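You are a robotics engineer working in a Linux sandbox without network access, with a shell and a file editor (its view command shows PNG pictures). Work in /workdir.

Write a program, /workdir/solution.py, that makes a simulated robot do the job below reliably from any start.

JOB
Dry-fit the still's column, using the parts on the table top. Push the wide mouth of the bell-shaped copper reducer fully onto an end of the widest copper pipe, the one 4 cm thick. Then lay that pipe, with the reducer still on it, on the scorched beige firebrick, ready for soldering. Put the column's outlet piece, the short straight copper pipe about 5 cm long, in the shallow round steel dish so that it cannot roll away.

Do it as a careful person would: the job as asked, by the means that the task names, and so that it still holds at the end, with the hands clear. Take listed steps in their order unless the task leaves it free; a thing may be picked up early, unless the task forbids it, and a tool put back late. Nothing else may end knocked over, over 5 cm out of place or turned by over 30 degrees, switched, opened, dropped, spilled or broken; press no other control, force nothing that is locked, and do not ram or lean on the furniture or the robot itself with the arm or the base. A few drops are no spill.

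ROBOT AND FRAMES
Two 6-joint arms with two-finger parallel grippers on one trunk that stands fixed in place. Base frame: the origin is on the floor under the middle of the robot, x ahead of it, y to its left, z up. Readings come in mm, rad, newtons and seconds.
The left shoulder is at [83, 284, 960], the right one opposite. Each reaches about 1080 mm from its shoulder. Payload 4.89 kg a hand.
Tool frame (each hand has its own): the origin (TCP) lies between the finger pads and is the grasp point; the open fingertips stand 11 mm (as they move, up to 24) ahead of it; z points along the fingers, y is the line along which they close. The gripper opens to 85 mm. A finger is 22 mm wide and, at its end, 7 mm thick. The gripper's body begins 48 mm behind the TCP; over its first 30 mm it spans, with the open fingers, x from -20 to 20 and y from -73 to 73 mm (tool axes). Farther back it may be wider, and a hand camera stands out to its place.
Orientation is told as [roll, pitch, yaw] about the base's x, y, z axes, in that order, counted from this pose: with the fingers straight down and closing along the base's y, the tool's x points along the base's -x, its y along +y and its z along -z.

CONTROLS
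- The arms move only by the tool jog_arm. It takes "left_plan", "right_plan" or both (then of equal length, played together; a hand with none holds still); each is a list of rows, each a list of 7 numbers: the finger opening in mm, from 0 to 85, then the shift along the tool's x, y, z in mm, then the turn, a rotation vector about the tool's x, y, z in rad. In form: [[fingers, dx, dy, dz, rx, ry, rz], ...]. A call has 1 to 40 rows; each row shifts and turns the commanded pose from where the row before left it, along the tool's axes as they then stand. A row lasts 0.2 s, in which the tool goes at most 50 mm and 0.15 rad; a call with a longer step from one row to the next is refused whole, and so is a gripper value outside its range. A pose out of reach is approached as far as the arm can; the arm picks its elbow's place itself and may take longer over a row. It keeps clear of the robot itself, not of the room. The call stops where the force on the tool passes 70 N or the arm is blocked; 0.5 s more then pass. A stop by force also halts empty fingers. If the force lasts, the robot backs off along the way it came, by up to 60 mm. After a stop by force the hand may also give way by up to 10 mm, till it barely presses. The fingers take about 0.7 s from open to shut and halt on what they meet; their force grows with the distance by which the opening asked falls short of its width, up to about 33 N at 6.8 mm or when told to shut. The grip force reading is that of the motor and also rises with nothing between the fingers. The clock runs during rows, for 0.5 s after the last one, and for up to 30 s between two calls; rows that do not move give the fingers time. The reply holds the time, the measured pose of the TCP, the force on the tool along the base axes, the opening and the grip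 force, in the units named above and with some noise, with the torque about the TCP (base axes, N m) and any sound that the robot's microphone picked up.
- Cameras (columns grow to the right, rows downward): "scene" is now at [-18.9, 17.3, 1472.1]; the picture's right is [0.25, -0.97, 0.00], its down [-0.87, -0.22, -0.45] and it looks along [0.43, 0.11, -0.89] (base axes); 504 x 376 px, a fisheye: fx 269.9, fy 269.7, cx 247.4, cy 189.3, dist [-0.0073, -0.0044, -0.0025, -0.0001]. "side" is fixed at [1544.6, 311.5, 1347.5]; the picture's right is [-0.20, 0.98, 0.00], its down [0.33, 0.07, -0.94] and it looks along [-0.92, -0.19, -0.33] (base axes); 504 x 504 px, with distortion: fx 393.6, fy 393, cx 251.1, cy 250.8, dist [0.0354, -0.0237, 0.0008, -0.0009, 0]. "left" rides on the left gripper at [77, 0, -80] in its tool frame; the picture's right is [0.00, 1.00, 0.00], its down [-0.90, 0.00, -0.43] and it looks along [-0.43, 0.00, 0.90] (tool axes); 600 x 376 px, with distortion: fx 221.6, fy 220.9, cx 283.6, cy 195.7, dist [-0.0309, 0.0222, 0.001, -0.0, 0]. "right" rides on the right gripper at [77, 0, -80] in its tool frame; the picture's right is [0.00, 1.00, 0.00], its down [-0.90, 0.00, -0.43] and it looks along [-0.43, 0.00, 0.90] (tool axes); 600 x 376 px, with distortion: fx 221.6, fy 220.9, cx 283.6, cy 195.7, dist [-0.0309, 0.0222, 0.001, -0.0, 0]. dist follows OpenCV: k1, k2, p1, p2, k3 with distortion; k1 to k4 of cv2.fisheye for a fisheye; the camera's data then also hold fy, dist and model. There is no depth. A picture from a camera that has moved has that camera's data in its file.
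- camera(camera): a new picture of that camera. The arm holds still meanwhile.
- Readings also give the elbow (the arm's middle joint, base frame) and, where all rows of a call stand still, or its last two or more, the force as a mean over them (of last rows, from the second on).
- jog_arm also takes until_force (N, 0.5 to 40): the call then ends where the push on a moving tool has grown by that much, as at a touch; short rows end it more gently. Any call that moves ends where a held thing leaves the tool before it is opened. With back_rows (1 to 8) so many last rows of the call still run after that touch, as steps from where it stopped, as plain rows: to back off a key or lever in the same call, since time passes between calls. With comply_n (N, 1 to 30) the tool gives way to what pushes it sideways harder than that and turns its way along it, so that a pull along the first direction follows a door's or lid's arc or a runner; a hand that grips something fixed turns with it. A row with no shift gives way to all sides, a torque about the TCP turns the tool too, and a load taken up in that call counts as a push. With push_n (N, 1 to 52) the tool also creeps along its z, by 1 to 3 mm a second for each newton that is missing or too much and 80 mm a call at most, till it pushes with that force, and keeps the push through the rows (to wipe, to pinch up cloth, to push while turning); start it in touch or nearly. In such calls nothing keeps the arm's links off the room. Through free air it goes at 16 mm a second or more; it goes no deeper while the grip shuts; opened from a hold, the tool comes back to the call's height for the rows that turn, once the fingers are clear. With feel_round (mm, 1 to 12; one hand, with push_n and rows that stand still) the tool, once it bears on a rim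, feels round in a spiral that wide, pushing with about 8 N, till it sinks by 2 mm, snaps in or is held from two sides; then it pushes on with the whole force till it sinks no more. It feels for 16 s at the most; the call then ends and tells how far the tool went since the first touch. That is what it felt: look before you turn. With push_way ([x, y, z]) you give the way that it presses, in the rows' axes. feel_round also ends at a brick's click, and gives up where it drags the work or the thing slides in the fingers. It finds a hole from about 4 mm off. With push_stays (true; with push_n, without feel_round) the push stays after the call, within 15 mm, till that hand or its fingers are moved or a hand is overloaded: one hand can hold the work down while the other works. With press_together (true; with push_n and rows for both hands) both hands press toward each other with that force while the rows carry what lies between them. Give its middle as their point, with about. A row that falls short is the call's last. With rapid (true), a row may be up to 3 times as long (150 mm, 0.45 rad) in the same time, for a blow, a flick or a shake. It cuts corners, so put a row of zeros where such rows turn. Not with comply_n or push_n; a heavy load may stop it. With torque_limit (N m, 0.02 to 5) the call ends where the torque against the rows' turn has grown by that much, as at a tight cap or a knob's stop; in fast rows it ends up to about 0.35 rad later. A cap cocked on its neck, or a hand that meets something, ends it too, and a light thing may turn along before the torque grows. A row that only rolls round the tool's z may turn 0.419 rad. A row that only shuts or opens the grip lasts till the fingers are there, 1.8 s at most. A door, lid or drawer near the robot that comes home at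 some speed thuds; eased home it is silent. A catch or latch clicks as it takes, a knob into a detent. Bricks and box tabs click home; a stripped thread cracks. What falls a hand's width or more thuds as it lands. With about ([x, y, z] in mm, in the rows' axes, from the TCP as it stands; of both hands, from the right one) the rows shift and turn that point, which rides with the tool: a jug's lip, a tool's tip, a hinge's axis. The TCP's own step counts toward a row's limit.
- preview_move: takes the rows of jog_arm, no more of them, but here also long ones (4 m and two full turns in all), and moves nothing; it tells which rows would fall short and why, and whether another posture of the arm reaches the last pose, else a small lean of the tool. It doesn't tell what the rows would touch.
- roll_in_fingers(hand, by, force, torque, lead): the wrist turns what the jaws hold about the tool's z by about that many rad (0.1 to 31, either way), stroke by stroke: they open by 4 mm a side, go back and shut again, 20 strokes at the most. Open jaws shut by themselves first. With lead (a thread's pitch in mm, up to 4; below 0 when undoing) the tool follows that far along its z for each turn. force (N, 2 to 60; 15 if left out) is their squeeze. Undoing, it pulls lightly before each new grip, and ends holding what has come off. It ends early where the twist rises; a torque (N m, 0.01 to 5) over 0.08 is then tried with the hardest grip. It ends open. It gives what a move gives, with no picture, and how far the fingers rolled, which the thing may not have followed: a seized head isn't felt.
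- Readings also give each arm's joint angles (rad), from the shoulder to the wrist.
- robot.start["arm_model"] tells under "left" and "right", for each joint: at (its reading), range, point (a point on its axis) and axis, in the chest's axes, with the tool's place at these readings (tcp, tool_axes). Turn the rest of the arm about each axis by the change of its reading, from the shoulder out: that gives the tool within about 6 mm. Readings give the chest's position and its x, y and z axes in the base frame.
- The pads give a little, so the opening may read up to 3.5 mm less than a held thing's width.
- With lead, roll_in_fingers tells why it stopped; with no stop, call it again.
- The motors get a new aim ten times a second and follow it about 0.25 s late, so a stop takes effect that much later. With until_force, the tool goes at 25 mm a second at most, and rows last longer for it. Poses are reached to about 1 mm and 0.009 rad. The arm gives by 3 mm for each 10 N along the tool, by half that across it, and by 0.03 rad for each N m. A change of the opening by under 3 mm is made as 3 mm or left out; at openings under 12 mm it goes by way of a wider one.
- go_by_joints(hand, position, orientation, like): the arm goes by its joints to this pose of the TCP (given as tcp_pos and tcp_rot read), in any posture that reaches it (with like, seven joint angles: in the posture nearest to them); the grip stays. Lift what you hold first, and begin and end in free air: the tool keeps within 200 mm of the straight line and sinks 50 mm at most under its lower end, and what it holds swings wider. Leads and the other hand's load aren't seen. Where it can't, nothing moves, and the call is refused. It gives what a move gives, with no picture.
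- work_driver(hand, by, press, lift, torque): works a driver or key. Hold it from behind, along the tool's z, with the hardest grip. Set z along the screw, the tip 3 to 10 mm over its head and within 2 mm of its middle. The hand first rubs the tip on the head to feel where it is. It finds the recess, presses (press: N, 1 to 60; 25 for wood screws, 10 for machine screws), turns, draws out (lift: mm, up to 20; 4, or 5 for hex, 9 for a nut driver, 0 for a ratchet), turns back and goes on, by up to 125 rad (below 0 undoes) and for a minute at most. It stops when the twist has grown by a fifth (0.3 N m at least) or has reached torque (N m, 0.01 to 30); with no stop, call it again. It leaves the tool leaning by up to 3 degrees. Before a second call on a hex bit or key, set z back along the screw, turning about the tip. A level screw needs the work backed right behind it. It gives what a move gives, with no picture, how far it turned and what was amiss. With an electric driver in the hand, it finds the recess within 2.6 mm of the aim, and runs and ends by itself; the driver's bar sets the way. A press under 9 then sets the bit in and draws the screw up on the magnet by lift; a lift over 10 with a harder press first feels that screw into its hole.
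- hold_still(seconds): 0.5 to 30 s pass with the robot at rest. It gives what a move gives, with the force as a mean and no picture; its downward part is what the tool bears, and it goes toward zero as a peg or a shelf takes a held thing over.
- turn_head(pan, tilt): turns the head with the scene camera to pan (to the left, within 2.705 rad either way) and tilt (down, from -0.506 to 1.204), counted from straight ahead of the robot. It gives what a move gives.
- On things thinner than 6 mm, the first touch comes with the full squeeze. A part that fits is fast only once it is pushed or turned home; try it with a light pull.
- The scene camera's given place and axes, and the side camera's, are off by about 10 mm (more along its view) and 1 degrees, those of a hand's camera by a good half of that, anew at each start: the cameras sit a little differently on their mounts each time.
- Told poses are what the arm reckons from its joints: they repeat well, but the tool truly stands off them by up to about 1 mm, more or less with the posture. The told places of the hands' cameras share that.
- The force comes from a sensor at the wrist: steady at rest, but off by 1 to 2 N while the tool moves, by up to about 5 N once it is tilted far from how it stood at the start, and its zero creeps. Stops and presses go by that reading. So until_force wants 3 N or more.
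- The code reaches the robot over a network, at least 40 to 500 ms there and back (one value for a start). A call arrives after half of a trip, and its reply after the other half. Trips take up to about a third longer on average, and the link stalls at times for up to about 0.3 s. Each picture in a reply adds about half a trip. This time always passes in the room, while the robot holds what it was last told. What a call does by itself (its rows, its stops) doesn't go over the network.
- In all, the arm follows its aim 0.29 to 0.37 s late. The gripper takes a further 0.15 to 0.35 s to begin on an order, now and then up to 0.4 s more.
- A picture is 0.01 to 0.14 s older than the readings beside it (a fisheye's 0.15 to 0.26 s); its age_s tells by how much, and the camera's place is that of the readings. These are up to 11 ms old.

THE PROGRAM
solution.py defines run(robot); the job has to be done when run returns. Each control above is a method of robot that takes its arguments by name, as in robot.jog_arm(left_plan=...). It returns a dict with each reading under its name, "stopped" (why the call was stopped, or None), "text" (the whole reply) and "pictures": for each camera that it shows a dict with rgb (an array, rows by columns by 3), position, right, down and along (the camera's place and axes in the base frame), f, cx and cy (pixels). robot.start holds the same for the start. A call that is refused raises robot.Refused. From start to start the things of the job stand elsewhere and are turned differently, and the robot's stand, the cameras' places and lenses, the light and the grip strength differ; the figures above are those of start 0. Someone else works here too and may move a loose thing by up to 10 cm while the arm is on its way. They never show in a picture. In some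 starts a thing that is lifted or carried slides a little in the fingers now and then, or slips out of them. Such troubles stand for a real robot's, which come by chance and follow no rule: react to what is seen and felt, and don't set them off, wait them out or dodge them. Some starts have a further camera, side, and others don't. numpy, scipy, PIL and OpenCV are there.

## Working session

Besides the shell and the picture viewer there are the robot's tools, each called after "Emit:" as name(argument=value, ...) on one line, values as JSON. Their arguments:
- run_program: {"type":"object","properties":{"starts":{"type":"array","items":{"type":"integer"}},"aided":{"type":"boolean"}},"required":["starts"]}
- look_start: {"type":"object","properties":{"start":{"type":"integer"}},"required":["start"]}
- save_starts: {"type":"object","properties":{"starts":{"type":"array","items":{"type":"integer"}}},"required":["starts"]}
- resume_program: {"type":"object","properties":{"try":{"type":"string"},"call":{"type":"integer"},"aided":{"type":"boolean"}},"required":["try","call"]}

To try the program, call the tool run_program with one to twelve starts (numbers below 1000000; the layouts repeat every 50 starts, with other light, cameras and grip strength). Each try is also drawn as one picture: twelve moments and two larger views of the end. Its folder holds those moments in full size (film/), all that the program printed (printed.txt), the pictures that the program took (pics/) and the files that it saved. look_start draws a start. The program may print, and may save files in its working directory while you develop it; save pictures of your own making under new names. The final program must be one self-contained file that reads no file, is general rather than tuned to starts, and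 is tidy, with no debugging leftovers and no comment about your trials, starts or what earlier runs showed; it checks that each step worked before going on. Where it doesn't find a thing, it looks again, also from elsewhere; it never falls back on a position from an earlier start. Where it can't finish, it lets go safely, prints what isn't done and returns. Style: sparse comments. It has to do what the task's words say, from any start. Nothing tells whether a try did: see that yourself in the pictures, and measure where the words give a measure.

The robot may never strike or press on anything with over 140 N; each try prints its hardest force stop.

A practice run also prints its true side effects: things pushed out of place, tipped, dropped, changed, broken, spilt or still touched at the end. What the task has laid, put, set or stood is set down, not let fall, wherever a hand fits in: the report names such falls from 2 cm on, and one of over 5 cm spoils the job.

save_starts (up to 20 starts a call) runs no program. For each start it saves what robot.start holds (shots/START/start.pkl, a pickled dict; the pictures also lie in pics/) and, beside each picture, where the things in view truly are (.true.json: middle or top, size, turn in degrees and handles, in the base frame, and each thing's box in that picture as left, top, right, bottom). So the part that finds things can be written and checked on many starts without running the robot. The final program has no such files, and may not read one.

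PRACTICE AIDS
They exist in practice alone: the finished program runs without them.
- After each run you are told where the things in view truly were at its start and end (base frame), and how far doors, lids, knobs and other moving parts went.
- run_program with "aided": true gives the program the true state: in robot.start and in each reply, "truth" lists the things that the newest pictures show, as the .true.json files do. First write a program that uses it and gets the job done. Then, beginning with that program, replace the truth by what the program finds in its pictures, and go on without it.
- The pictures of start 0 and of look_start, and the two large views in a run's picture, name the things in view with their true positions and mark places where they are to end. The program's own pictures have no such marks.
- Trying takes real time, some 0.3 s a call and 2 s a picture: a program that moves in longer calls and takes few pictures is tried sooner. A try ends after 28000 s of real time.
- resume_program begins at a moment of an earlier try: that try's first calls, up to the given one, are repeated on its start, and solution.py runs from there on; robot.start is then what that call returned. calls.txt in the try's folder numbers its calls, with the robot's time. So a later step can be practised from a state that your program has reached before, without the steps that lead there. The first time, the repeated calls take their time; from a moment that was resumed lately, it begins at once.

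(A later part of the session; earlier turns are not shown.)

Emit:
run_program(starts=[3,5,7,9,15,18])

```text
start 3: the program ran to its end; ended at 270 s after 142 calls; force stops 0; side effects: none; picture: runs/020_start3/film.png
truly, at the start (base frame, mm): wide copper pipe middle [703.0, 37.0, 911.0], turned -94.0 degrees; firebrick top [600.0, -330.0, 922.0], turned 90.0 degrees; short copper pipe middle [864.0, 280.0, 898.0], turned -5.0 degrees; steel parts dish middle [586.0, 514.0, 912.0], turned -17.0 degrees; medium copper pipe middle [626.0, 292.0, 901.0], turned -23.0 degrees; 29 cm thin copper pipe middle [688.0, 254.0, 898.0], turned -22.0 degrees; eighth bend of the large copper sheet middle [728.0, 354.0, 890.0], turned to -0.0 degrees (shut 0.0, open 45.0); ninth bend of the large copper sheet middle [728.0, 411.0, 890.0], turned to -0.0 degrees (shut 0.0, open 45.0); seventh bend of the large copper sheet middle [728.0, 297.0, 890.0], turned to 0.0 degrees (shut 0.0, open 45.0); tenth bend of the large copper sheet middle [728.0, 468.0, 890.0], turned to -0.0 degrees (shut 0.0, open 45.0); firebrick middle [600.0, -330.0, 906.0], turned 90.0 degrees; copper tee middle [727.0, 513.0, 909.0], turned -40.0 degrees; copper tee middle [752.0, 492.0, 902.0], turned -35.0 degrees; large copper sheet middle [728.0, 241.0, 890.0], turned 90.0 degrees; eleventh bend of the large copper sheet middle [728.0, 524.0, 890.0], turned to -0.0 degrees (shut 0.0, open 45.0); first bend of the large copper sheet middle [728.0, -100.0, 890.0], turned to -0.0 degrees (shut 0.0, open 45.0)
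truly, at the end (base frame, mm): wide copper pipe middle [599.0, -325.0, 942.0], turned 0.0 degrees; firebrick top [600.0, -330.0, 922.0], turned 90.0 degrees; short copper pipe middle [586.0, 513.0, 912.0], turned -4.0 degrees; steel parts dish middle [586.0, 514.0, 912.0], turned -17.0 degrees; firebrick middle [600.0, -330.0, 906.0], turned 90.0 degrees; medium copper pipe middle [626.0, 292.0, 901.0], turned -23.0 degrees; ninth bend of the large copper sheet middle [728.0, 411.0, 890.0], turned to -0.0 degrees (shut 0.0, open 45.0); copper tee middle [727.0, 513.0, 909.0], turned -40.0 degrees; tenth bend of the large copper sheet middle [728.0, 468.0, 890.0], turned to -0.0 degrees (shut 0.0, open 45.0); eighth bend of the large copper sheet middle [728.0, 354.0, 890.0], turned to -0.0 degrees (shut 0.0, open 45.0); copper tee middle [752.0, 492.0, 902.0], turned -35.0 degrees; eleventh bend of the large copper sheet middle [728.0, 524.0, 890.0], turned to -0.0 degrees (shut 0.0, open 45.0); 29 cm thin copper pipe middle [688.0, 254.0, 898.0], turned -22.0 degrees; seventh bend of the large copper sheet middle [728.0, 297.0, 890.0], turned to 0.0 degrees (shut 0.0, open 45.0); copper reducer coupling middle [600.0, -164.0, 942.0], turned 0.0 degrees; twelfth bend of the large copper sheet middle [728.0, 581.0, 890.0], turned to -0.0 degrees (shut 0.0, open 45.0)
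truly, parts that move: eighth bend of the large copper sheet turns from 0 (shut) to 45 (open) degrees: -0 at the start, -0 to -0 on the way, -0 at the end; ninth bend of the large copper sheet turns from 0 (shut) to 45 (open) degrees: -0 at the start, -0 to -0 on the way, -0 at the end; seventh bend of the large copper sheet turns from 0 (shut) to 45 (open) degrees: 0 at the start, 0 to 0 on the way, 0 at the end; tenth bend of the large copper sheet turns from 0 (shut) to 45 (open) degrees: -0 at the start, -0 to -0 on the way, -0 at the end; eleventh bend of the large copper sheet turns from 0 (shut) to 45 (open) degrees: -0 at the start, -0 to -0 on the way, -0 at the end; first bend of the large copper sheet turns from 0 (shut) to 45 (open) degrees: -0 at the start, -0 to -0 on the way, -0 at the end; fifth bend of the large copper sheet turns from 0 (shut) to 45 (open) degrees: -0 at the start, -0 to -0 on the way, -0 at the end; sixth bend of the large copper sheet turns from 0 (shut) to 45 (open) degrees: 0 at the start, 0 to 0 on the way, 0 at the end
Done.

start 5: the program ran to its end; ended at 249 s after 141 calls; force stops 0; side effects: none; picture: runs/020_start5/film.png
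truly, at the start (base frame, mm): wide copper pipe middle [703.0, -13.0, 911.0], turned -94.0 degrees; firebrick top [600.0, -380.0, 922.0], turned 90.0 degrees; short copper pipe middle [864.0, 230.0, 898.0], turned -5.0 degrees; steel parts dish middle [585.0, 466.0, 912.0], turned -90.0 degrees; medium copper pipe middle [626.0, 242.0, 901.0], turned -23.0 degrees; 29 cm thin copper pipe middle [688.0, 204.0, 898.0], turned -22.0 degrees; seventh bend of the large copper sheet middle [728.0, 247.0, 890.0], turned to 0.0 degrees (shut 0.0, open 45.0); large copper sheet middle [728.0, 191.0, 890.0], turned 90.0 degrees; eighth bend of the large copper sheet middle [728.0, 304.0, 890.0], turned to -0.0 degrees (shut 0.0, open 45.0); sixth bend of the large copper sheet middle [728.0, 134.0, 890.0], turned to 0.0 degrees (shut 0.0, open 45.0); ninth bend of the large copper sheet middle [728.0, 361.0, 890.0], turned to -0.0 degrees (shut 0.0, open 45.0); fifth bend of the large copper sheet middle [728.0, 77.0, 890.0], turned to -0.0 degrees (shut 0.0, open 45.0); copper reducer coupling middle [774.0, 64.0, 911.0], turned -109.0 degrees; tenth bend of the large copper sheet middle [728.0, 418.0, 890.0], turned to -0.0 degrees (shut 0.0, open 45.0); fourth bend of the large copper sheet middle [728.0, 21.0, 890.0], turned to -0.0 degrees (shut 0.0, open 45.0); copper tee middle [727.0, 463.0, 909.0], turned -40.0 degrees
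truly, at the end (base frame, mm): wide copper pipe middle [600.0, -377.0, 942.0], turned 0.0 degrees; firebrick top [600.0, -380.0, 922.0], turned 90.0 degrees; short copper pipe middle [584.0, 464.0, 912.0], turned -4.0 degrees; steel parts dish middle [585.0, 466.0, 912.0], turned -90.0 degrees; firebrick middle [600.0, -380.0, 906.0], turned 90.0 degrees; copper reducer coupling middle [600.0, -216.0, 942.0], turned 0.0 degrees; copper tee middle [727.0, 463.0, 909.0], turned -40.0 degrees; tenth bend of the large copper sheet middle [728.0, 418.0, 890.0], turned to -0.0 degrees (shut 0.0, open 45.0); eleventh bend of the large copper sheet middle [728.0, 474.0, 890.0], turned to -0.0 degrees (shut 0.0, open 45.0); copper tee middle [752.0, 442.0, 902.0], turned -35.0 degrees; medium copper pipe middle [626.0, 242.0, 901.0], turned -23.0 degrees; ninth bend of the large copper sheet middle [728.0, 361.0, 890.0], turned to -0.0 degrees (shut 0.0, open 45.0); twelfth bend of the large copper sheet middle [728.0, 531.0, 890.0], turned to -0.0 degrees (shut 0.0, open 45.0); eighth bend of the large copper sheet middle [728.0, 304.0, 890.0], turned to -0.0 degrees (shut 0.0, open 45.0); flat copper ring middle [558.0, 676.0, 890.0], turned 90.0 degrees; seventh bend of the large copper sheet middle [728.0, 247.0, 890.0], turned to 0.0 degrees (shut 0.0, open 45.0)
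truly, parts that move: seventh bend of the large copper sheet turns from 0 (shut) to 45 (open) degrees: 0 at the start, 0 to 0 on the way, 0 at the end; eighth bend of the large copper sheet turns from 0 (shut) to 45 (open) degrees: -0 at the start, -0 to -0 on the way, -0 at the end; sixth bend of the large copper sheet turns from 0 (shut) to 45 (open) degrees: 0 at the start, 0 to 0 on the way, 0 at the end; ninth bend of the large copper sheet turns from 0 (shut) to 45 (open) degrees: -0 at the start, -0 to -0 on the way, -0 at the end; fifth bend of the large copper sheet turns from 0 (shut) to 45 (open) degrees: -0 at the start, -0 to -0 on the way, -0 at the end; tenth bend of the large copper sheet turns from 0 (shut) to 45 (open) degrees: -0 at the start, -0 to -0 on the way, -0 at the end; fourth bend of the large copper sheet turns from 0 (shut) to 45 (open) degrees: -0 at the start, -0 to -0 on the way, -0 at the end; third bend of the large copper sheet turns from 0 (shut) to 45 (open) degrees: 0 at the start, 0 to 0 on the way, 0 at the end
Done.

start 7: the program ran to its end; ended at 285 s after 146 calls; force stops 0; side effects: none; picture: runs/020_start7/film.png
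truly, at the start (base frame, mm): wide copper pipe middle [703.0, 37.0, 911.0], turned -94.0 degrees; firebrick top [600.0, -330.0, 922.0], turned 90.0 degrees; short copper pipe middle [864.0, 280.0, 898.0], turned -5.0 degrees; steel parts dish middle [564.0, 513.0, 912.0], turned -84.0 degrees; medium copper pipe middle [626.0, 292.0, 901.0], turned -23.0 degrees; 29 cm thin copper pipe middle [688.0, 254.0, 898.0], turned -22.0 degrees; seventh bend of the large copper sheet middle [728.0, 297.0, 890.0], turned to 0.0 degrees (shut 0.0, open 45.0); eighth bend of the large copper sheet middle [728.0, 354.0, 890.0], turned to -0.0 degrees (shut 0.0, open 45.0); large copper sheet middle [728.0, 241.0, 890.0], turned 90.0 degrees; firebrick middle [600.0, -330.0, 906.0], turned 90.0 degrees; first bend of the large copper sheet middle [728.0, -100.0, 890.0], turned to -0.0 degrees (shut 0.0, open 45.0); second bend of the large copper sheet middle [728.0, -43.0, 890.0], turned to -0.0 degrees (shut 0.0, open 45.0); ninth bend of the large copper sheet middle [728.0, 411.0, 890.0], turned to -0.0 degrees (shut 0.0, open 45.0); sixth bend of the large copper sheet middle [728.0, 184.0, 890.0], turned to 0.0 degrees (shut 0.0, open 45.0); third bend of the large copper sheet middle [728.0, 14.0, 890.0], turned to 0.0 degrees (shut 0.0, open 45.0); tenth bend of the large copper sheet middle [728.0, 468.0, 890.0], turned to -0.0 degrees (shut 0.0, open 45.0)
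truly, at the end (base frame, mm): wide copper pipe middle [600.0, -326.0, 942.0], turned 0.0 degrees; firebrick top [600.0, -330.0, 922.0], turned 90.0 degrees; short copper pipe middle [564.0, 513.0, 912.0], turned -5.0 degrees; steel parts dish middle [564.0, 513.0, 912.0], turned -84.0 degrees; firebrick middle [600.0, -330.0, 906.0], turned 90.0 degrees; medium copper pipe middle [626.0, 292.0, 902.0], turned -23.0 degrees; ninth bend of the large copper sheet middle [728.0, 411.0, 890.0], turned to -0.0 degrees (shut 0.0, open 45.0); tenth bend of the large copper sheet middle [728.0, 468.0, 890.0], turned to -0.0 degrees (shut 0.0, open 45.0); copper tee middle [729.0, 511.0, 909.0], turned -39.0 degrees; eighth bend of the large copper sheet middle [728.0, 354.0, 890.0], turned to -0.0 degrees (shut 0.0, open 45.0); copper tee middle [752.0, 491.0, 902.0], turned -35.0 degrees; eleventh bend of the large copper sheet middle [728.0, 524.0, 890.0], turned to -0.0 degrees (shut 0.0, open 45.0); 29 cm thin copper pipe middle [688.0, 254.0, 899.0], turned -22.0 degrees; seventh bend of the large copper sheet middle [728.0, 297.0, 890.0], turned to 0.0 degrees (shut 0.0, open 45.0); copper reducer coupling middle [601.0, -165.0, 942.0], turned 0.0 degrees; twelfth bend of the large copper sheet middle [728.0, 581.0, 890.0], turned to -0.0 degrees (shut 0.0, open 45.0)
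truly, parts that move: seventh bend of the large copper sheet turns from 0 (shut) to 45 (open) degrees: 0 at the start, 0 to 0 on the way, 0 at the end; eighth bend of the large copper sheet turns from 0 (shut) to 45 (open) degrees: -0 at the start, -0 to -0 on the way, -0 at the end; first bend of the large copper sheet turns from 0 (shut) to 45 (open) degrees: -0 at the start, -0 to -0 on the way, -0 at the end; second bend of the large copper sheet turns from 0 (shut) to 45 (open) degrees: -0 at the start, -0 to -0 on the way, -0 at the end; ninth bend of the large copper sheet turns from 0 (shut) to 45 (open) degrees: -0 at the start, -0 to -0 on the way, -0 at the end; sixth bend of the large copper sheet turns from 0 (shut) to 45 (open) degrees: 0 at the start, 0 to 0 on the way, 0 at the end; third bend of the large copper sheet turns from 0 (shut) to 45 (open) degrees: 0 at the start, 0 to 0 on the way, 0 at the end; tenth bend of the large copper sheet turns from 0 (shut) to 45 (open) degrees: -0 at the start, -0 to -0 on the way, -0 at the end
Done.

start 9: the program ran to its end; ended at 387 s after 210 calls; force stops 0; side effects: none; picture: runs/020_start9/film.png
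truly, at the start (base frame, mm): wide copper pipe middle [703.0, -13.0, 911.0], turned -94.0 degrees; firebrick top [600.0, -380.0, 922.0], turned 90.0 degrees; short copper pipe middle [864.0, 230.0, 898.0], turned -5.0 degrees; steel parts dish middle [586.0, 469.0, 912.0], turned -92.0 degrees; medium copper pipe middle [626.0, 242.0, 901.0], turned -23.0 degrees; 29 cm thin copper pipe middle [688.0, 204.0, 898.0], turned -22.0 degrees; seventh bend of the large copper sheet middle [728.0, 247.0, 890.0], turned to 0.0 degrees (shut 0.0, open 45.0); large copper sheet middle [728.0, 191.0, 890.0], turned 90.0 degrees; eighth bend of the large copper sheet middle [728.0, 304.0, 890.0], turned to -0.0 degrees (shut 0.0, open 45.0); sixth bend of the large copper sheet middle [728.0, 134.0, 890.0], turned to 0.0 degrees (shut 0.0, open 45.0); ninth bend of the large copper sheet middle [728.0, 361.0, 890.0], turned to -0.0 degrees (shut 0.0, open 45.0); fifth bend of the large copper sheet middle [728.0, 77.0, 890.0], turned to -0.0 degrees (shut 0.0, open 45.0); tenth bend of the large copper sheet middle [728.0, 418.0, 890.0], turned to -0.0 degrees (shut 0.0, open 45.0); copper tee middle [727.0, 463.0, 909.0], turned -40.0 degrees; copper reducer coupling middle [774.0, 64.0, 911.0], turned -109.0 degrees; copper tee middle [752.0, 442.0, 902.0], turned -35.0 degrees
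truly, at the end (base frame, mm): wide copper pipe middle [600.0, -379.0, 942.0], turned -180.0 degrees; firebrick top [600.0, -380.0, 922.0], turned 90.0 degrees; short copper pipe middle [591.0, 467.0, 913.0], turned -5.0 degrees; steel parts dish middle [586.0, 469.0, 912.0], turned -92.0 degrees; firebrick middle [600.0, -380.0, 906.0], turned 90.0 degrees; copper reducer coupling middle [599.0, -218.0, 942.0], turned 0.0 degrees; copper tee middle [729.0, 461.0, 909.0], turned -39.0 degrees; tenth bend of the large copper sheet middle [728.0, 418.0, 890.0], turned to -0.0 degrees (shut 0.0, open 45.0); eleventh bend of the large copper sheet middle [728.0, 474.0, 890.0], turned to -0.0 degrees (shut 0.0, open 45.0); medium copper pipe middle [626.0, 242.0, 902.0], turned -23.0 degrees; copper tee middle [752.0, 442.0, 902.0], turned -35.0 degrees; ninth bend of the large copper sheet middle [728.0, 361.0, 890.0], turned to 0.0 degrees (shut 0.0, open 45.0); twelfth bend of the large copper sheet middle [728.0, 531.0, 890.0], turned to -0.0 degrees (shut 0.0, open 45.0); eighth bend of the large copper sheet middle [728.0, 304.0, 890.0], turned to -0.0 degrees (shut 0.0, open 45.0); flat copper ring middle [558.0, 676.0, 890.0], turned 90.0 degrees; seventh bend of the large copper sheet middle [728.0, 247.0, 890.0], turned to 0.0 degrees (shut 0.0, open 45.0)
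truly, parts that move: seventh bend of the large copper sheet turns from 0 (shut) to 45 (open) degrees: 0 at the start, 0 to 0 on the way, 0 at the end; eighth bend of the large copper sheet turns from 0 (shut) to 45 (open) degrees: -0 at the start, -0 to -0 on the way, -0 at the end; sixth bend of the large copper sheet turns from 0 (shut) to 45 (open) degrees: 0 at the start, 0 to 0 on the way, 0 at the end; ninth bend of the large copper sheet turns from 0 (shut) to 45 (open) degrees: -0 at the start, -0 to -0 on the way, 0 at the end; fifth bend of the large copper sheet turns from 0 (shut) to 45 (open) degrees: -0 at the start, -0 to -0 on the way, -0 at the end; tenth bend of the large copper sheet turns from 0 (shut) to 45 (open) degrees: -0 at the start, -0 to -0 on the way, -0 at the end; fourth bend of the large copper sheet turns from 0 (shut) to 45 (open) degrees: -0 at the start, -0 to -0 on the way, 0 at the end; third bend of the large copper sheet turns from 0 (shut) to 45 (open) degrees: 0 at the start, 0 to 0 on the way, -0 at the end
TROUBLE 121.8 join the wide pipe slipped out of the fingers
TROUBLE 322.9 set_down the short pipe slipped out of the fingers
Done.

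start 15: the program ran to its end; ended at 240 s after 140 calls; force stops 0; side effects: none; picture: runs/020_start15/film.png
truly, at the start (base frame, mm): wide copper pipe middle [653.0, 37.0, 911.0], turned -94.0 degrees; firebrick top [550.0, -330.0, 922.0], turned 90.0 degrees; short copper pipe middle [814.0, 280.0, 898.0], turned -5.0 degrees; steel parts dish middle [541.0, 525.0, 912.0], turned -93.0 degrees; medium copper pipe middle [576.0, 292.0, 901.0], turned -23.0 degrees; ninth bend of the large copper sheet middle [678.0, 411.0, 890.0], turned to -0.0 degrees (shut 0.0, open 45.0); eighth bend of the large copper sheet middle [678.0, 354.0, 890.0], turned to -0.0 degrees (shut 0.0, open 45.0); copper tee middle [677.0, 513.0, 909.0], turned -40.0 degrees; tenth bend of the large copper sheet middle [678.0, 468.0, 890.0], turned to -0.0 degrees (shut 0.0, open 45.0); copper tee middle [702.0, 492.0, 902.0], turned -35.0 degrees; 29 cm thin copper pipe middle [638.0, 254.0, 898.0], turned -22.0 degrees; seventh bend of the large copper sheet middle [678.0, 297.0, 890.0], turned to 0.0 degrees (shut 0.0, open 45.0); eleventh bend of the large copper sheet middle [678.0, 524.0, 890.0], turned to -0.0 degrees (shut 0.0, open 45.0); first bend of the large copper sheet middle [678.0, -100.0, 890.0], turned to -0.0 degrees (shut 0.0, open 45.0); second bend of the large copper sheet middle [678.0, -43.0, 890.0], turned to -0.0 degrees (shut 0.0, open 45.0); shallow copper elbow middle [768.0, 433.0, 900.0], turned -158.0 degrees
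truly, at the end (base frame, mm): wide copper pipe middle [550.0, -324.0, 942.0], turned 0.0 degrees; firebrick top [550.0, -330.0, 922.0], turned 90.0 degrees; short copper pipe middle [540.0, 525.0, 912.0], turned -4.0 degrees; steel parts dish middle [541.0, 525.0, 912.0], turned -93.0 degrees; firebrick middle [550.0, -330.0, 906.0], turned 90.0 degrees; medium copper pipe middle [576.0, 292.0, 901.0], turned -23.0 degrees; ninth bend of the large copper sheet middle [678.0, 411.0, 890.0], turned to -0.0 degrees (shut 0.0, open 45.0); tenth bend of the large copper sheet middle [678.0, 468.0, 890.0], turned to -0.0 degrees (shut 0.0, open 45.0); copper tee middle [677.0, 513.0, 909.0], turned -40.0 degrees; copper tee middle [702.0, 492.0, 902.0], turned -35.0 degrees; eighth bend of the large copper sheet middle [678.0, 354.0, 890.0], turned to -0.0 degrees (shut 0.0, open 45.0); eleventh bend of the large copper sheet middle [678.0, 524.0, 890.0], turned to -0.0 degrees (shut 0.0, open 45.0); seventh bend of the large copper sheet middle [678.0, 297.0, 890.0], turned to 0.0 degrees (shut 0.0, open 45.0); 29 cm thin copper pipe middle [638.0, 254.0, 898.0], turned -22.0 degrees; twelfth bend of the large copper sheet middle [678.0, 581.0, 890.0], turned to -0.0 degrees (shut 0.0, open 45.0); shallow copper elbow middle [768.0, 433.0, 900.0], turned -158.0 degrees
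truly, parts that move: ninth bend of the large copper sheet turns from 0 (shut) to 45 (open) degrees: -0 at the start, -0 to -0 on the way, -0 at the end; eighth bend of the large copper sheet turns from 0 (shut) to 45 (open) degrees: -0 at the start, -0 to -0 on the way, -0 at the end; tenth bend of the large copper sheet turns from 0 (shut) to 45 (open) degrees: -0 at the start, -0 to -0 on the way, -0 at the end; seventh bend of the large copper sheet turns from 0 (shut) to 45 (open) degrees: 0 at the start, 0 to 0 on the way, 0 at the end; eleventh bend of the large copper sheet turns from 0 (shut) to 45 (open) degrees: -0 at the start, -0 to -0 on the way, -0 at the end; first bend of the large copper sheet turns from 0 (shut) to 45 (open) degrees: -0 at the start, -0 to -0 on the way, -0 at the end; second bend of the large copper sheet turns from 0 (shut) to 45 (open) degrees: -0 at the start, -0 to -0 on the way, -0 at the end; fifth bend of the large copper sheet turns from 0 (shut) to 45 (open) degrees: -0 at the start, -0 to -0 on the way, -0 at the end
Done.

start 18: the program ran to its end; ended at 322 s after 155 calls; force stops 0; side effects: none; picture: runs/020_start18/film.png
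truly, at the start (base frame, mm): wide copper pipe middle [703.0, -63.0, 911.0], turned -94.0 degrees; firebrick top [600.0, -430.0, 922.0], turned 90.0 degrees; short copper pipe middle [864.0, 180.0, 898.0], turned -5.0 degrees; steel parts dish middle [563.0, 415.0, 912.0], turned -178.0 degrees; medium copper pipe middle [626.0, 192.0, 901.0], turned -23.0 degrees; 29 cm thin copper pipe middle [688.0, 154.0, 898.0], turned -22.0 degrees; eighth bend of the large copper sheet middle [728.0, 254.0, 890.0], turned to -0.0 degrees (shut 0.0, open 45.0); seventh bend of the large copper sheet middle [728.0, 197.0, 890.0], turned to 0.0 degrees (shut 0.0, open 45.0); ninth bend of the large copper sheet middle [728.0, 311.0, 890.0], turned to -0.0 degrees (shut 0.0, open 45.0); first bend of the large copper sheet middle [728.0, -200.0, 890.0], turned to -0.0 degrees (shut 0.0, open 45.0); large copper sheet middle [728.0, 141.0, 890.0], turned 90.0 degrees; second bend of the large copper sheet middle [728.0, -143.0, 890.0], turned to -0.0 degrees (shut 0.0, open 45.0); firebrick middle [600.0, -430.0, 906.0], turned 90.0 degrees; tenth bend of the large copper sheet middle [728.0, 368.0, 890.0], turned to -0.0 degrees (shut 0.0, open 45.0); copper tee middle [727.0, 413.0, 909.0], turned -40.0 degrees; third bend of the large copper sheet middle [728.0, -86.0, 890.0], turned to 0.0 degrees (shut 0.0, open 45.0)
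truly, at the end (base frame, mm): wide copper pipe middle [601.0, -427.0, 942.0], turned 0.0 degrees; firebrick top [600.0, -430.0, 922.0], turned 90.0 degrees; short copper pipe middle [562.0, 414.0, 912.0], turned -6.0 degrees; steel parts dish middle [563.0, 415.0, 912.0], turned -178.0 degrees; firebrick middle [600.0, -430.0, 906.0], turned 90.0 degrees; copper reducer coupling middle [601.0, -266.0, 942.0], turned 0.0 degrees; copper tee middle [729.0, 411.0, 909.0], turned -39.0 degrees; eleventh bend of the large copper sheet middle [728.0, 424.0, 890.0], turned to -0.0 degrees (shut 0.0, open 45.0); twelfth bend of the large copper sheet middle [728.0, 481.0, 890.0], turned to -0.0 degrees (shut 0.0, open 45.0); flat copper ring middle [558.0, 626.0, 890.0], turned 90.0 degrees; tenth bend of the large copper sheet middle [728.0, 368.0, 890.0], turned to -0.0 degrees (shut 0.0, open 45.0); copper tee middle [752.0, 392.0, 902.0], turned -35.0 degrees; ninth bend of the large copper sheet middle [728.0, 311.0, 890.0], turned to 0.0 degrees (shut 0.0, open 45.0); medium copper pipe middle [626.0, 192.0, 902.0], turned -23.0 degrees; eighth bend of the large copper sheet middle [728.0, 254.0, 890.0], turned to -0.0 degrees (shut 0.0, open 45.0); right-angle copper elbow middle [819.0, 419.0, 900.0], turned 28.0 degrees
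truly, parts that move: eighth bend of the large copper sheet turns from 0 (shut) to 45 (open) degrees: -0 at the start, -0 to -0 on the way, -0 at the end; seventh bend of the large copper sheet turns from 0 (shut) to 45 (open) degrees: 0 at the start, 0 to 0 on the way, 0 at the end; ninth bend of the large copper sheet turns from 0 (shut) to 45 (open) degrees: -0 at the start, -0 to -0 on the way, 0 at the end; first bend of the large copper sheet turns from 0 (shut) to 45 (open) degrees: -0 at the start, -0 to -0 on the way, -0 at the end; second bend of the large copper sheet turns from 0 (shut) to 45 (open) degrees: -0 at the start, -0 to -0 on the way, -0 at the end; tenth bend of the large copper sheet turns from 0 (shut) to 45 (open) degrees: -0 at the start, -0 to -0 on the way, -0 at the end; third bend of the large copper sheet turns from 0 (shut) to 45 (open) degrees: 0 at the start, 0 to 0 on the way, 0 at the end; sixth bend of the large copper sheet turns from 0 (shut) to 45 (open) degrees: 0 at the start, 0 to 0 on the way, 0 at the end
Done.
```

```bash
cd /workdir && ls && wc -l src/*.py && python3 summ.py 020 | head -150
```

```text
build.sh
caltruth.py
core.py
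dat.py
ex1.py
ex2.py
ex3.py
ex4.py
ex5.py
ex6.py
ex7.py
ex8.py
fing.py
fing2.py
fing3.py
kinds.py
lib0.py
lib1.py
mont.py
pics
pp.py
recs.py
runs
shapes.py
shots
solution.py
src
start0
sub.py
summ.py
t1.py
t10.py
t11.py
t12.py
t13.py
t2.py
t3.py
t4.py
t5.py
t6.py
t7.py
t8.py
t9.py
tmp
vis.py
  303 src/a_vision.py
  209 src/b_things.py
  204 src/c_arms.py
  528 src/d_job.py
   74 src/z_dev.py
 1318 total
== runs/020_start3 ["table 891.0 mounts ['[72.81, 1.92, -80.8]', '[75.63, -3.02, -80.37]']"]
Swide :0.35@703,37 Sreduc:0.38@774,113/0.18@742,123 Sshort:0.31@862,278/0.12@818,428 Sfireb:0.65@602,-329/0.22@1009,-561 Sdish:0.45@586,513/0.16@986,-516 wide :0.46 st0.47 st0.47 lift:T gf33.7 reduc:0.52 st0.44 st0.44 lift:T gf34.0 p8 hook:T p10 p16 p23 p23 p23 p24 [173.6 snap] p26 push:T fireb:0.35 pipe :0.41 fireb:0.28 short:0.29 st0.31 st0.40 lift:T gf33.8 dish:0.39 short:0.28
== runs/020_start5 ["table 891.0 mounts ['[69.61, -1.13, -81.13]', '[77.52, -5.54, -84.56]']"]
Swide :0.40@703,-13 Sreduc:0.37@774,62/0.15@741,74 Sshort:0.30@863,229/0.14@818,379 Sfireb:0.69@601,-380/0.37@1006,-611 Sdish:0.49@583,465/0.18@985,-562 wide :0.46 st0.49 st0.49 lift:T gf37.8 reduc:0.50 st0.42 st0.45 lift:T gf37.8 p8 hook:T p10 p16 p23 p23 [161.8 snap] p23 push:T fireb:0.34 pipe :0.40 fireb:0.27 short:0.32 st0.31 st0.41 lift:T gf37.9 dish:0.36 short:0.28
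== runs/020_start7 ["table 891.0 mounts ['[73.44, 0.18, -79.24]', '[69.65, -11.72, -70.69]']"]
Swide :0.40@703,36 Sreduc:0.43@773,112/0.18@741,123 Sshort:0.23@863,278/0.11@718,511 Sfireb:0.68@599,-330/0.33@1008,-559 Sdish:0.42@564,512/0.17@987,-520 wide :0.47 st0.50 st0.47 lift:T gf38.9 reduc:0.51 st0.44 st0.43 lift:T gf37.9 p8 hook:T p10 p16 [171.4 snap] p23 push:T fireb:0.35 pipe :0.37 fireb:0.28 short:0.29 st0.31 st0.41 lift:T gf39.0 dish:0.39 short:0.15 Sshort:0.18@564,513/0.14@709,509 short:0.29
== runs/020_start9 ["table 889.5 mounts ['[73.74, -4.83, -77.01]', '[74.79, -4.26, -72.3]']"]
Swide :0.39@703,-13 Sreduc:0.36@774,63/0.16@741,74 Sshort:0.29@863,230/0.13@816,380 Sfireb:0.67@600,-381/0.29@1010,-614 Sdish:0.47@584,469/0.18@979,-564 wide :0.45 st0.03 wide :0.09 Swide :0.23@627,-56 wide :0.44 st0.47 st0.46 lift:T gf44.0 [121.8 TROUBLE in join the wide pipe slipped out of the fingers] Swide :0.33@548,-37/0.17@581,-100 wide :0.45 st0.37 st0.36 lift:T gf43.5 reduc:0.50 st0.45 st0.43 lift:T gf43.8 p8 hook:T p10 p16 p23 p23 [239.8 snap] p23 push:T fireb:0.38 pipe :0.40 fireb:0.28 short:0.32 st0.32 st0.41 lift:T gf44.2 dish:0.38 [322.9 TROUBLE in set_down the short pipe slipped out of the fingers] Sshort:0.30@577,467/0.09@811,380 short:0.28 st0.36 st0.37 lift:T gf44.3 dish:0.39 short:0.26
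== runs/020_start15 ["table 889.5 mounts ['[80.48, -4.51, -85.02]', '[73.26, 3.1, -81.75]']"]
Swide :0.42@656,37 Sreduc:0.42@726,114/0.20@694,125 Sshort:0.11@810,282/0.10@713,500 Sfireb:0.67@552,-330/0.27@957,-562 Sdish:0.41@541,524/0.18@936,-520 wide :0.46 st0.47 st0.48 lift:T gf43.3 reduc:0.50 st0.44 st0.42 lift:T gf43.6 p8 hook:T p10 p16 [153.3 snap] p23 push:T fireb:0.33 pipe :0.37 fireb:0.26 short:0.29 st0.31 st0.39 lift:T gf43.6 dish:0.38 short:0.26
== runs/020_start18 ["table 889.5 mounts ['[70.44, 0.41, -73.5]', '[74.07, 1.39, -71.56]']"]
Swide :0.40@702,-63 Sreduc:0.34@773,13/0.17@742,24 Sshort:0.25@857,179/0.11@817,330 Sfireb:0.66@597,-431/0.25@1008,-661 Sdish:0.45@562,415/0.21@978,-602 wide :0.46 st0.05 wide :0.10 Swide :0.26@627,-81/0.21@645,94 wide :0.48 st0.46 st0.44 lift:T gf39.7 reduc:0.51 st0.45 st0.43 lift:T gf39.7 p8 hook:T p10 p16 [204.8 snap] p23 push:T fireb:0.38 pipe :0.37 fireb:0.25 short:0.30 st0.31 st0.42 lift:T gf39.8 dish:0.39 short:0.27
```

```bash
cd /workdir && cat build.sh && cat src/a_vision.py
```

```text
#!/bin/bash
cd /workdir
cat src/a_vision.py src/b_things.py src/c_arms.py src/d_job.py > core.py
if [ "$1" = final ]; then cp core.py solution.py; else cat core.py src/z_dev.py $1 > solution.py; fi
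python3 -c "import core"
"""Dry-fits the still's column: reducer onto the wide pipe, pipe onto the firebrick, outlet piece into the dish.

Things are found by matching their outlines to the edges in several pictures of the hand cameras.
A pose is (x, y, z, yaw, rise): a thing's middle and the way its axis points. Units: mm, rad, N.
"""
import cv2
import numpy as np
from scipy.ndimage import gaussian_filter1d
from scipy.spatial.transform import Rotation as Rot

UP = np.array([0., 0., 1.])
F32 = np.float32
BLURS = (0.6, 1.3, 2.6, 5.0)
RANDOM = np.random.default_rng(0)


class Trouble(Exception):
    """A step did not work out."""


# ---------------------------------------------------------------- geometry

def unit(vector):
    return vector / np.maximum(np.linalg.norm(vector, axis=-1, keepdims=True), 1e-9)


def wrap(angle):
    return (angle + np.pi) % (2 * np.pi) - np.pi


def direction(yaw, rise=0.):
    yaw, rise = np.broadcast_arrays(yaw, rise)
    return np.stack([np.cos(yaw) * np.cos(rise), np.sin(yaw) * np.cos(rise), np.sin(rise)], -1)


def axis_of(pose):
    return direction(pose[..., 3], pose[..., 4])


def pose_of(centre, axis):
    x, y, z = np.moveaxis(unit(axis), -1, 0)
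    return np.concatenate([centre, np.stack([np.arctan2(y, x), np.arcsin(np.clip(z, -1, 1))], -1)], -1)


def shifted(pose, distance):
    return pose + np.r_[distance * axis_of(pose), 0, 0]


def turned_round(pose):
    return pose_of(pose[:3], -axis_of(pose))


def frame(axis, up):
    side = unit(np.cross(up, axis))
    return np.c_[axis, side, np.cross(axis, side)]


def upright(yaw, lean=0.):
    """Tool axes, fingers down, the camera behind; a positive lean raises the camera's side."""
    return Rot.from_euler('yz', [lean, yaw]).as_matrix() @ np.diag([-1., 1., -1.])


def grid(*ranges):
    return np.stack(np.meshgrid(*ranges, indexing='ij'), -1).reshape(-1, len(ranges)).astype(float)


def climb(merit, start, spread, rounds=8, count=140):
    """Cross-entropy search for the highest merit near the start."""
    best, spread = np.array(start, float), np.asarray(spread, float)
    root = np.eye(len(best))
    for _ in range(rounds):
        steps = RANDOM.standard_normal((count, len(best))) @ root.T
        steps[0] = 0
        elite = steps[np.argsort(-merit(best + steps * spread))[:count // 7]]
        best = best + elite.mean(0) * spread
        root = np.linalg.cholesky(0.45 * root @ root.T + 0.55 * elite.T @ elite / len(elite) + 1e-9 * np.eye(len(best)))
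    return best


# ---------------------------------------------------------------- pictures

def blur(image, sigma):
    return cv2.GaussianBlur(image, (0, 0), sigma)


def undistort(picture):
    lens = np.array([[picture['f'], 0, picture['cx']], [0, picture.get('fy', picture['f']), picture['cy']], [0, 0, 1]])
    rgb = np.ascontiguousarray(picture['rgb'], dtype=F32)
    distortion = np.array(picture.get('dist', np.zeros(5)), float)
    maps = cv2.initUndistortRectifyMap(lens, distortion, None, lens, rgb.shape[1::-1], cv2.CV_32FC1)
    return cv2.remap(rgb, *maps, cv2.INTER_CUBIC, borderMode=cv2.BORDER_REPLICATE), lens


def edge_field(rgb):
    """Thin edges as a double-angle vector field, nearly independent of their contrast."""
    smooth = blur(rgb, 0.8)
    grey = smooth.mean(2, keepdims=True)
    smooth = grey + 1.8 * (smooth - grey)
    gx, gy = (cv2.Sobel(smooth, cv2.CV_32F, i, 1 - i) / 8 for i in (1, 0))
    xx, yy, xy = (gx * gx).mean(2), (gy * gy).mean(2), (gx * gy).mean(2)
    power = xx + yy + 1e-6
    size = np.sqrt(power)
    around = blur(size, 2.0)
    ridge = np.clip((size - 0.9 * around) / (0.5 * around + 1.2), 0, 1)
    return np.dstack([(xx - yy) / power * ridge, 2 * xy / power * ridge])


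class View:
    """An undistorted picture with its camera's place; hulls are convex things that block the sight."""

    def __init__(self, rgb, lens, position, axes, hulls=()):
        self.rgb, self.lens, self.position, self.axes = rgb, lens, position, axes
        self.free = np.zeros(rgb.shape[:2], F32)
        self.free[4:-4, 4:-4] = 1
        for hull in hulls:
            hull = hull[self.local(hull)[:, 2] > 20]
            if len(hull) > 2:
                cv2.fillConvexPoly(self.free, cv2.convexHull(np.round(self.project(hull)).astype(np.int32)), 0)
        self.edges = edge_field(rgb) * self.free[..., None]
        self.fields = {}

    def field(self, level):
        if level not in self.fields:
            edges = blur(self.edges, BLURS[level]) * np.hypot(1, 1.1 * BLURS[level])
            edges /= np.sqrt(0.6 + (edges ** 2).sum(2, keepdims=True))
            self.fields[level] = np.dstack([edges * self.free[..., None], self.free]).astype(F32)
        return self.fields[level]

    def local(self, points):
        return (points - self.position) @ self.axes

    def pixels(self, x, y, z):
        (fx, _, cx), (_, fy, cy), _ = self.lens.tolist()
        ahead = np.maximum(z, 20)
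        return np.where(z > 20, fx * x / ahead + cx, -9), fy * y / ahead + cy

    def project(self, points):
        return np.stack(self.pixels(*np.moveaxis(self.local(points), -1, 0)), -1)

    def covers(self, points, size):
        x, y, z = self.local(points).T
        height, width = self.free.shape
        return ((z > -size) & (x * x + y * y + z * z < (450 + size) ** 2)
                & (np.abs(x) < 0.5 * width / self.lens[0, 0] * z + 1.7 * size)
                & (np.abs(y) < 0.5 * height / self.lens[1, 1] * z + 1.4 * size))

    def colours(self, points):
        u, v = np.clip(self.project(points), 0, np.array(self.free.shape[::-1]) - 1).astype(int).T
        return self.rgb[v, u][self.free[v, u] > 0]

    def evidence(self, points, tangents, level):
        """How well edges run along the tangents at the points (camera's axes), and which points are in sight."""
        (x, y, z), (tx, ty, tz) = points, tangents
        u, v = (np.clip(w, -9, 9e3).astype(F32) for w in self.pixels(x, y, z))
        got = cv2.remap(self.field(level), u, v, cv2.INTER_LINEAR)
        du, dv = tx * z - x * tz, ty * z - y * tz
        return (got[..., 0] * (dv * dv - du * du) - 2 * got[..., 1] * du * dv) / (du * du + dv * dv + 1e-6), got[..., 2]


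def table_height(views, low, high):
    """The level at which the agreement of the views, laid flat, peaks."""
    x, y = np.meshgrid(np.arange(300, 1100, 3.), np.arange(-800, 800, 3.))
    details = []
    for view in views:
        detail = blur(view.rgb, 1.2) - blur(view.rgb, 3.5)
        details.append(detail * (blur(view.free, 3) ** 6 / np.sqrt(blur((detail ** 2).sum(2), 5) + 9))[..., None])

    def agreement(z):
        places = np.dstack([x, y, np.full_like(x, z)])
        flats = [cv2.remap(detail, np.clip(view.project(places), -9, 9e3).astype(F32), None, cv2.INTER_LINEAR)
                 for view, detail in zip(views, details)]
        return (sum(flats) ** 2).sum() / sum((flat ** 2).sum() + 1e-6 for flat in flats)

    heights = np.arange(low, high, 6.)
    scores = np.array([agreement(z) for z in heights])
    peak = heights[np.argmax(scores - gaussian_filter1d(scores, 4, mode='nearest'))]
    return max(peak + np.arange(-6, 7, 1.5), key=agreement)


# ---------------------------------------------------------------- outlines

class Turned:
    """Outline of a body of revolution: sides (s0, r0, s1, r1, weight) and rims (s, r, facing, weight)."""

    def __init__(self, spacing, sides=(), rims=()):
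        rows = []
        for s0, r0, s1, r1, weight in sides:
            count = max(1, round(abs(s1 - s0) / spacing))
            for t, side in grid((np.arange(count) + 0.5) / count, (-1, 1)):
                rows.append((s0 + t * (s1 - s0), r0 + t * (r1 - r0), (r1 - r0) / (s1 - s0), side, weight))
        self.sides = np.array(rows, F32).reshape(-1, 5).T
        rows = []
        for s, r, facing, weight in rims:
            angles = np.linspace(0, 2 * np.pi, 2 * max(3, round(np.pi * r / spacing)), endpoint=False)
            rows += [(s, r, np.cos(angle), np.sin(angle), facing, weight) for angle in angles]
        self.rims = np.array(rows, F32).reshape(-1, 6).T
        self.size = max(np.hypot(*part[:2]).max(initial=0) for part in (self.sides, self.rims))

    def outline(self, centre, axis, _up):
        along = -(centre * axis).sum(1, keepdims=True)
        toward = -centre - along * axis
        away = np.linalg.norm(toward, axis=1, keepdims=True) + 1e-3
        axis, near, aside = (w.T[..., None] for w in (axis, toward / away, np.cross(axis, toward / away)))
        s, r, slope, side, weight = self.sides
        cos = (r + slope * (along - s)) / away
        out = cos * near + side * np.sqrt(np.maximum(1 - cos * cos, 0)) * aside
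        limbs = s * axis + r * out, axis + slope * out, weight * (np.abs(cos) < 1)
        s, r, cos, sin, facing, weight = self.rims
        seen = (facing * (along - s) > 0) | (cos * away > r)
        rings = s * axis + r * cos * near + r * sin * aside, cos * aside - sin * near, weight * seen
        points, tangents, weights = (np.concatenate(pair, -1) for pair in zip(limbs, rings))
        return points + centre.T[..., None], tangents, weights


class Wire:
    """Outline of straight edges, each a pair of points (along the axis, across it, up)."""

    def __init__(self, spacing, edges):
        points, tangents = [], []
        for a, b in np.array(edges, float):
            count = max(2, round(np.linalg.norm(b - a) / spacing))
            points += [a + (b - a) * (i + 0.5) / count for i in range(count)]
            tangents += [unit(b - a)] * count
        self.points, self.tangents = np.array(points, F32).T, np.array(tangents, F32).T
        self.size = np.linalg.norm(self.points, axis=0).max()

    def outline(self, centre, axis, up):
        axes = np.stack([axis, np.cross(up, axis), np.broadcast_to(up, axis.shape)], -1)
        points, tangents = (np.moveaxis(axes @ w, 1, 0) for w in (self.points, self.tangents))
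        return points + centre.T[..., None], tangents, np.ones(points.shape[1:], F32)


def match(views, shape, poses, level=1):
    """Share of the outline that the views bear out; edges at points of negative weight count against it."""
    poses = np.atleast_2d(poses)
    centres, axes = poses[:, :3], axis_of(poses)
    found, seen, whole = np.zeros((3, len(poses)))
    for view in views:
        near = np.nonzero(view.covers(centres, shape.size))[0]
        for first in range(0, len(near), 2000):
            some = near[first:first + 2000]
            local = view.local(centres[some]), axes[some] @ view.axes, UP @ view.axes
            points, tangents, weights = shape.outline(*(w.astype(F32) for w in local))
            edge, free = view.evidence(points, tangents, level)
            found[some] += (np.where(weights < 0, np.maximum(edge, 0), edge) * weights).sum(1)
            weights = np.maximum(weights, 0)
            seen[some] += (free * weights).sum(1)
            whole[some] = np.maximum(whole[some], weights.sum(1))
    return found / (seen + 0.5 * whole + 1e-6)


def refine(views, shape, start, spread, levels=(2, 1, 0), doubt=np.inf, lowest=-np.inf):
    """The pose near the start that fits best; the lowest height keeps it off its mirror image."""
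    def merit(poses, level):
        cost = 0.01 * (((poses - start) / doubt) ** 2).sum(1) + 0.1 * np.maximum(lowest - poses[:, 2], 0)
        return match(views, shape, poses, level) - cost

    pose = start
    for i, level in enumerate(levels):
        pose = climb(lambda poses: merit(poses, level), pose, np.array(spread) * 0.5 ** i)
    return pose


# ---------------------------------------------------------------- the gripper as its own camera sees it

# Edges of one fully open finger and of the palm, in the tool's frame.
HALF_GRIPPER = np.array([
    ((11, 43.5, 7.2), (11, 48.4, 7.2)), ((11, 49.1, -25), (11, 49.1, 5)), ((-11, 42.7, -26), (-11, 42.7, 5)),
    ((8, 42.6, 10.1), (-8, 42.6, 10.1)), ((11, 44.1, -25), (11, 44.1, 5)), ((11, 44, -26.8), (11, 48.4, -26.8)),
    ((9, 54.2, -25), (9, 54.2, -7)), ((13.5, 7.5, -50.2), (13.5, 13.7, -50.2)),
    ((13.5, 1, -51.8), (13.5, 6, -50.5)), ((13.5, 14.3, -50.7), (13.5, 14.3, -52.7))])
GRIPPER = Wire(1, np.r_[HALF_GRIPPER, HALF_GRIPPER * [1, -1, 1]])


def true_mount(view):
    """A hand camera's place and axes in the tool's frame, corrected by where it sees the open fingers."""
    points, tangents = view.local(GRIPPER.points.T).T, view.axes.T @ GRIPPER.tangents

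    def merit(fixes, level):
        back = Rot.from_rotvec(-fixes[:, 3:]).as_matrix()
        seen = (np.moveaxis(back @ w, 1, 0) for w in (points - fixes[:, :3, None], tangents))
        return view.evidence(*seen, level)[0].mean(1) - 0.004 * ((fixes[:, 3:] / 0.007) ** 2).sum(1)

    fixes = grid(range(-22, 23, 2), range(-22, 23, 2), range(-24, 25, 3), [0], [0], [0])
    fix = fixes[np.argmax(merit(fixes, 2))]
    for level, scale in ((2, 1), (1, 0.6), (0, 0.4)):
        fix = climb(lambda tried: merit(tried, level), fix, scale * np.array([1.5, 1.5, 2, 0.008, 0.008, 0.008]), 15)
    if merit(fix[None], 0)[0] < 0.35:
        return view.position, view.axes
    return view.position + view.axes @ fix[:3], view.axes @ Rot.from_rotvec(fix[3:]).as_matrix()


def fingertip(gap):
    """How far the fingertips stand ahead of the TCP at this opening."""
    return 24.3 - 13.3 * (max(gap, 0) / 85) ** 2.1


def gripper_hulls(gap):
    half, tip = gap / 2, fingertip(gap)
    finger = [grid((-12, 12), (half - 0.5, half + 8), (tip - 38, tip + 0.5)),
              grid((-10, 10), (half + 2, half + 13), (tip - 40, tip - 9)),
              np.r_[grid((-17, 17), (half + 1, half + 32), (tip - 40, tip - 50)), grid((-19, 19), (8, 58), [-75])]]
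    return [grid((-20, 20), (-40, 40), (-51, -70))] + [hull * [1, side, 1] for hull in finger for side in (-1, 1)]
```

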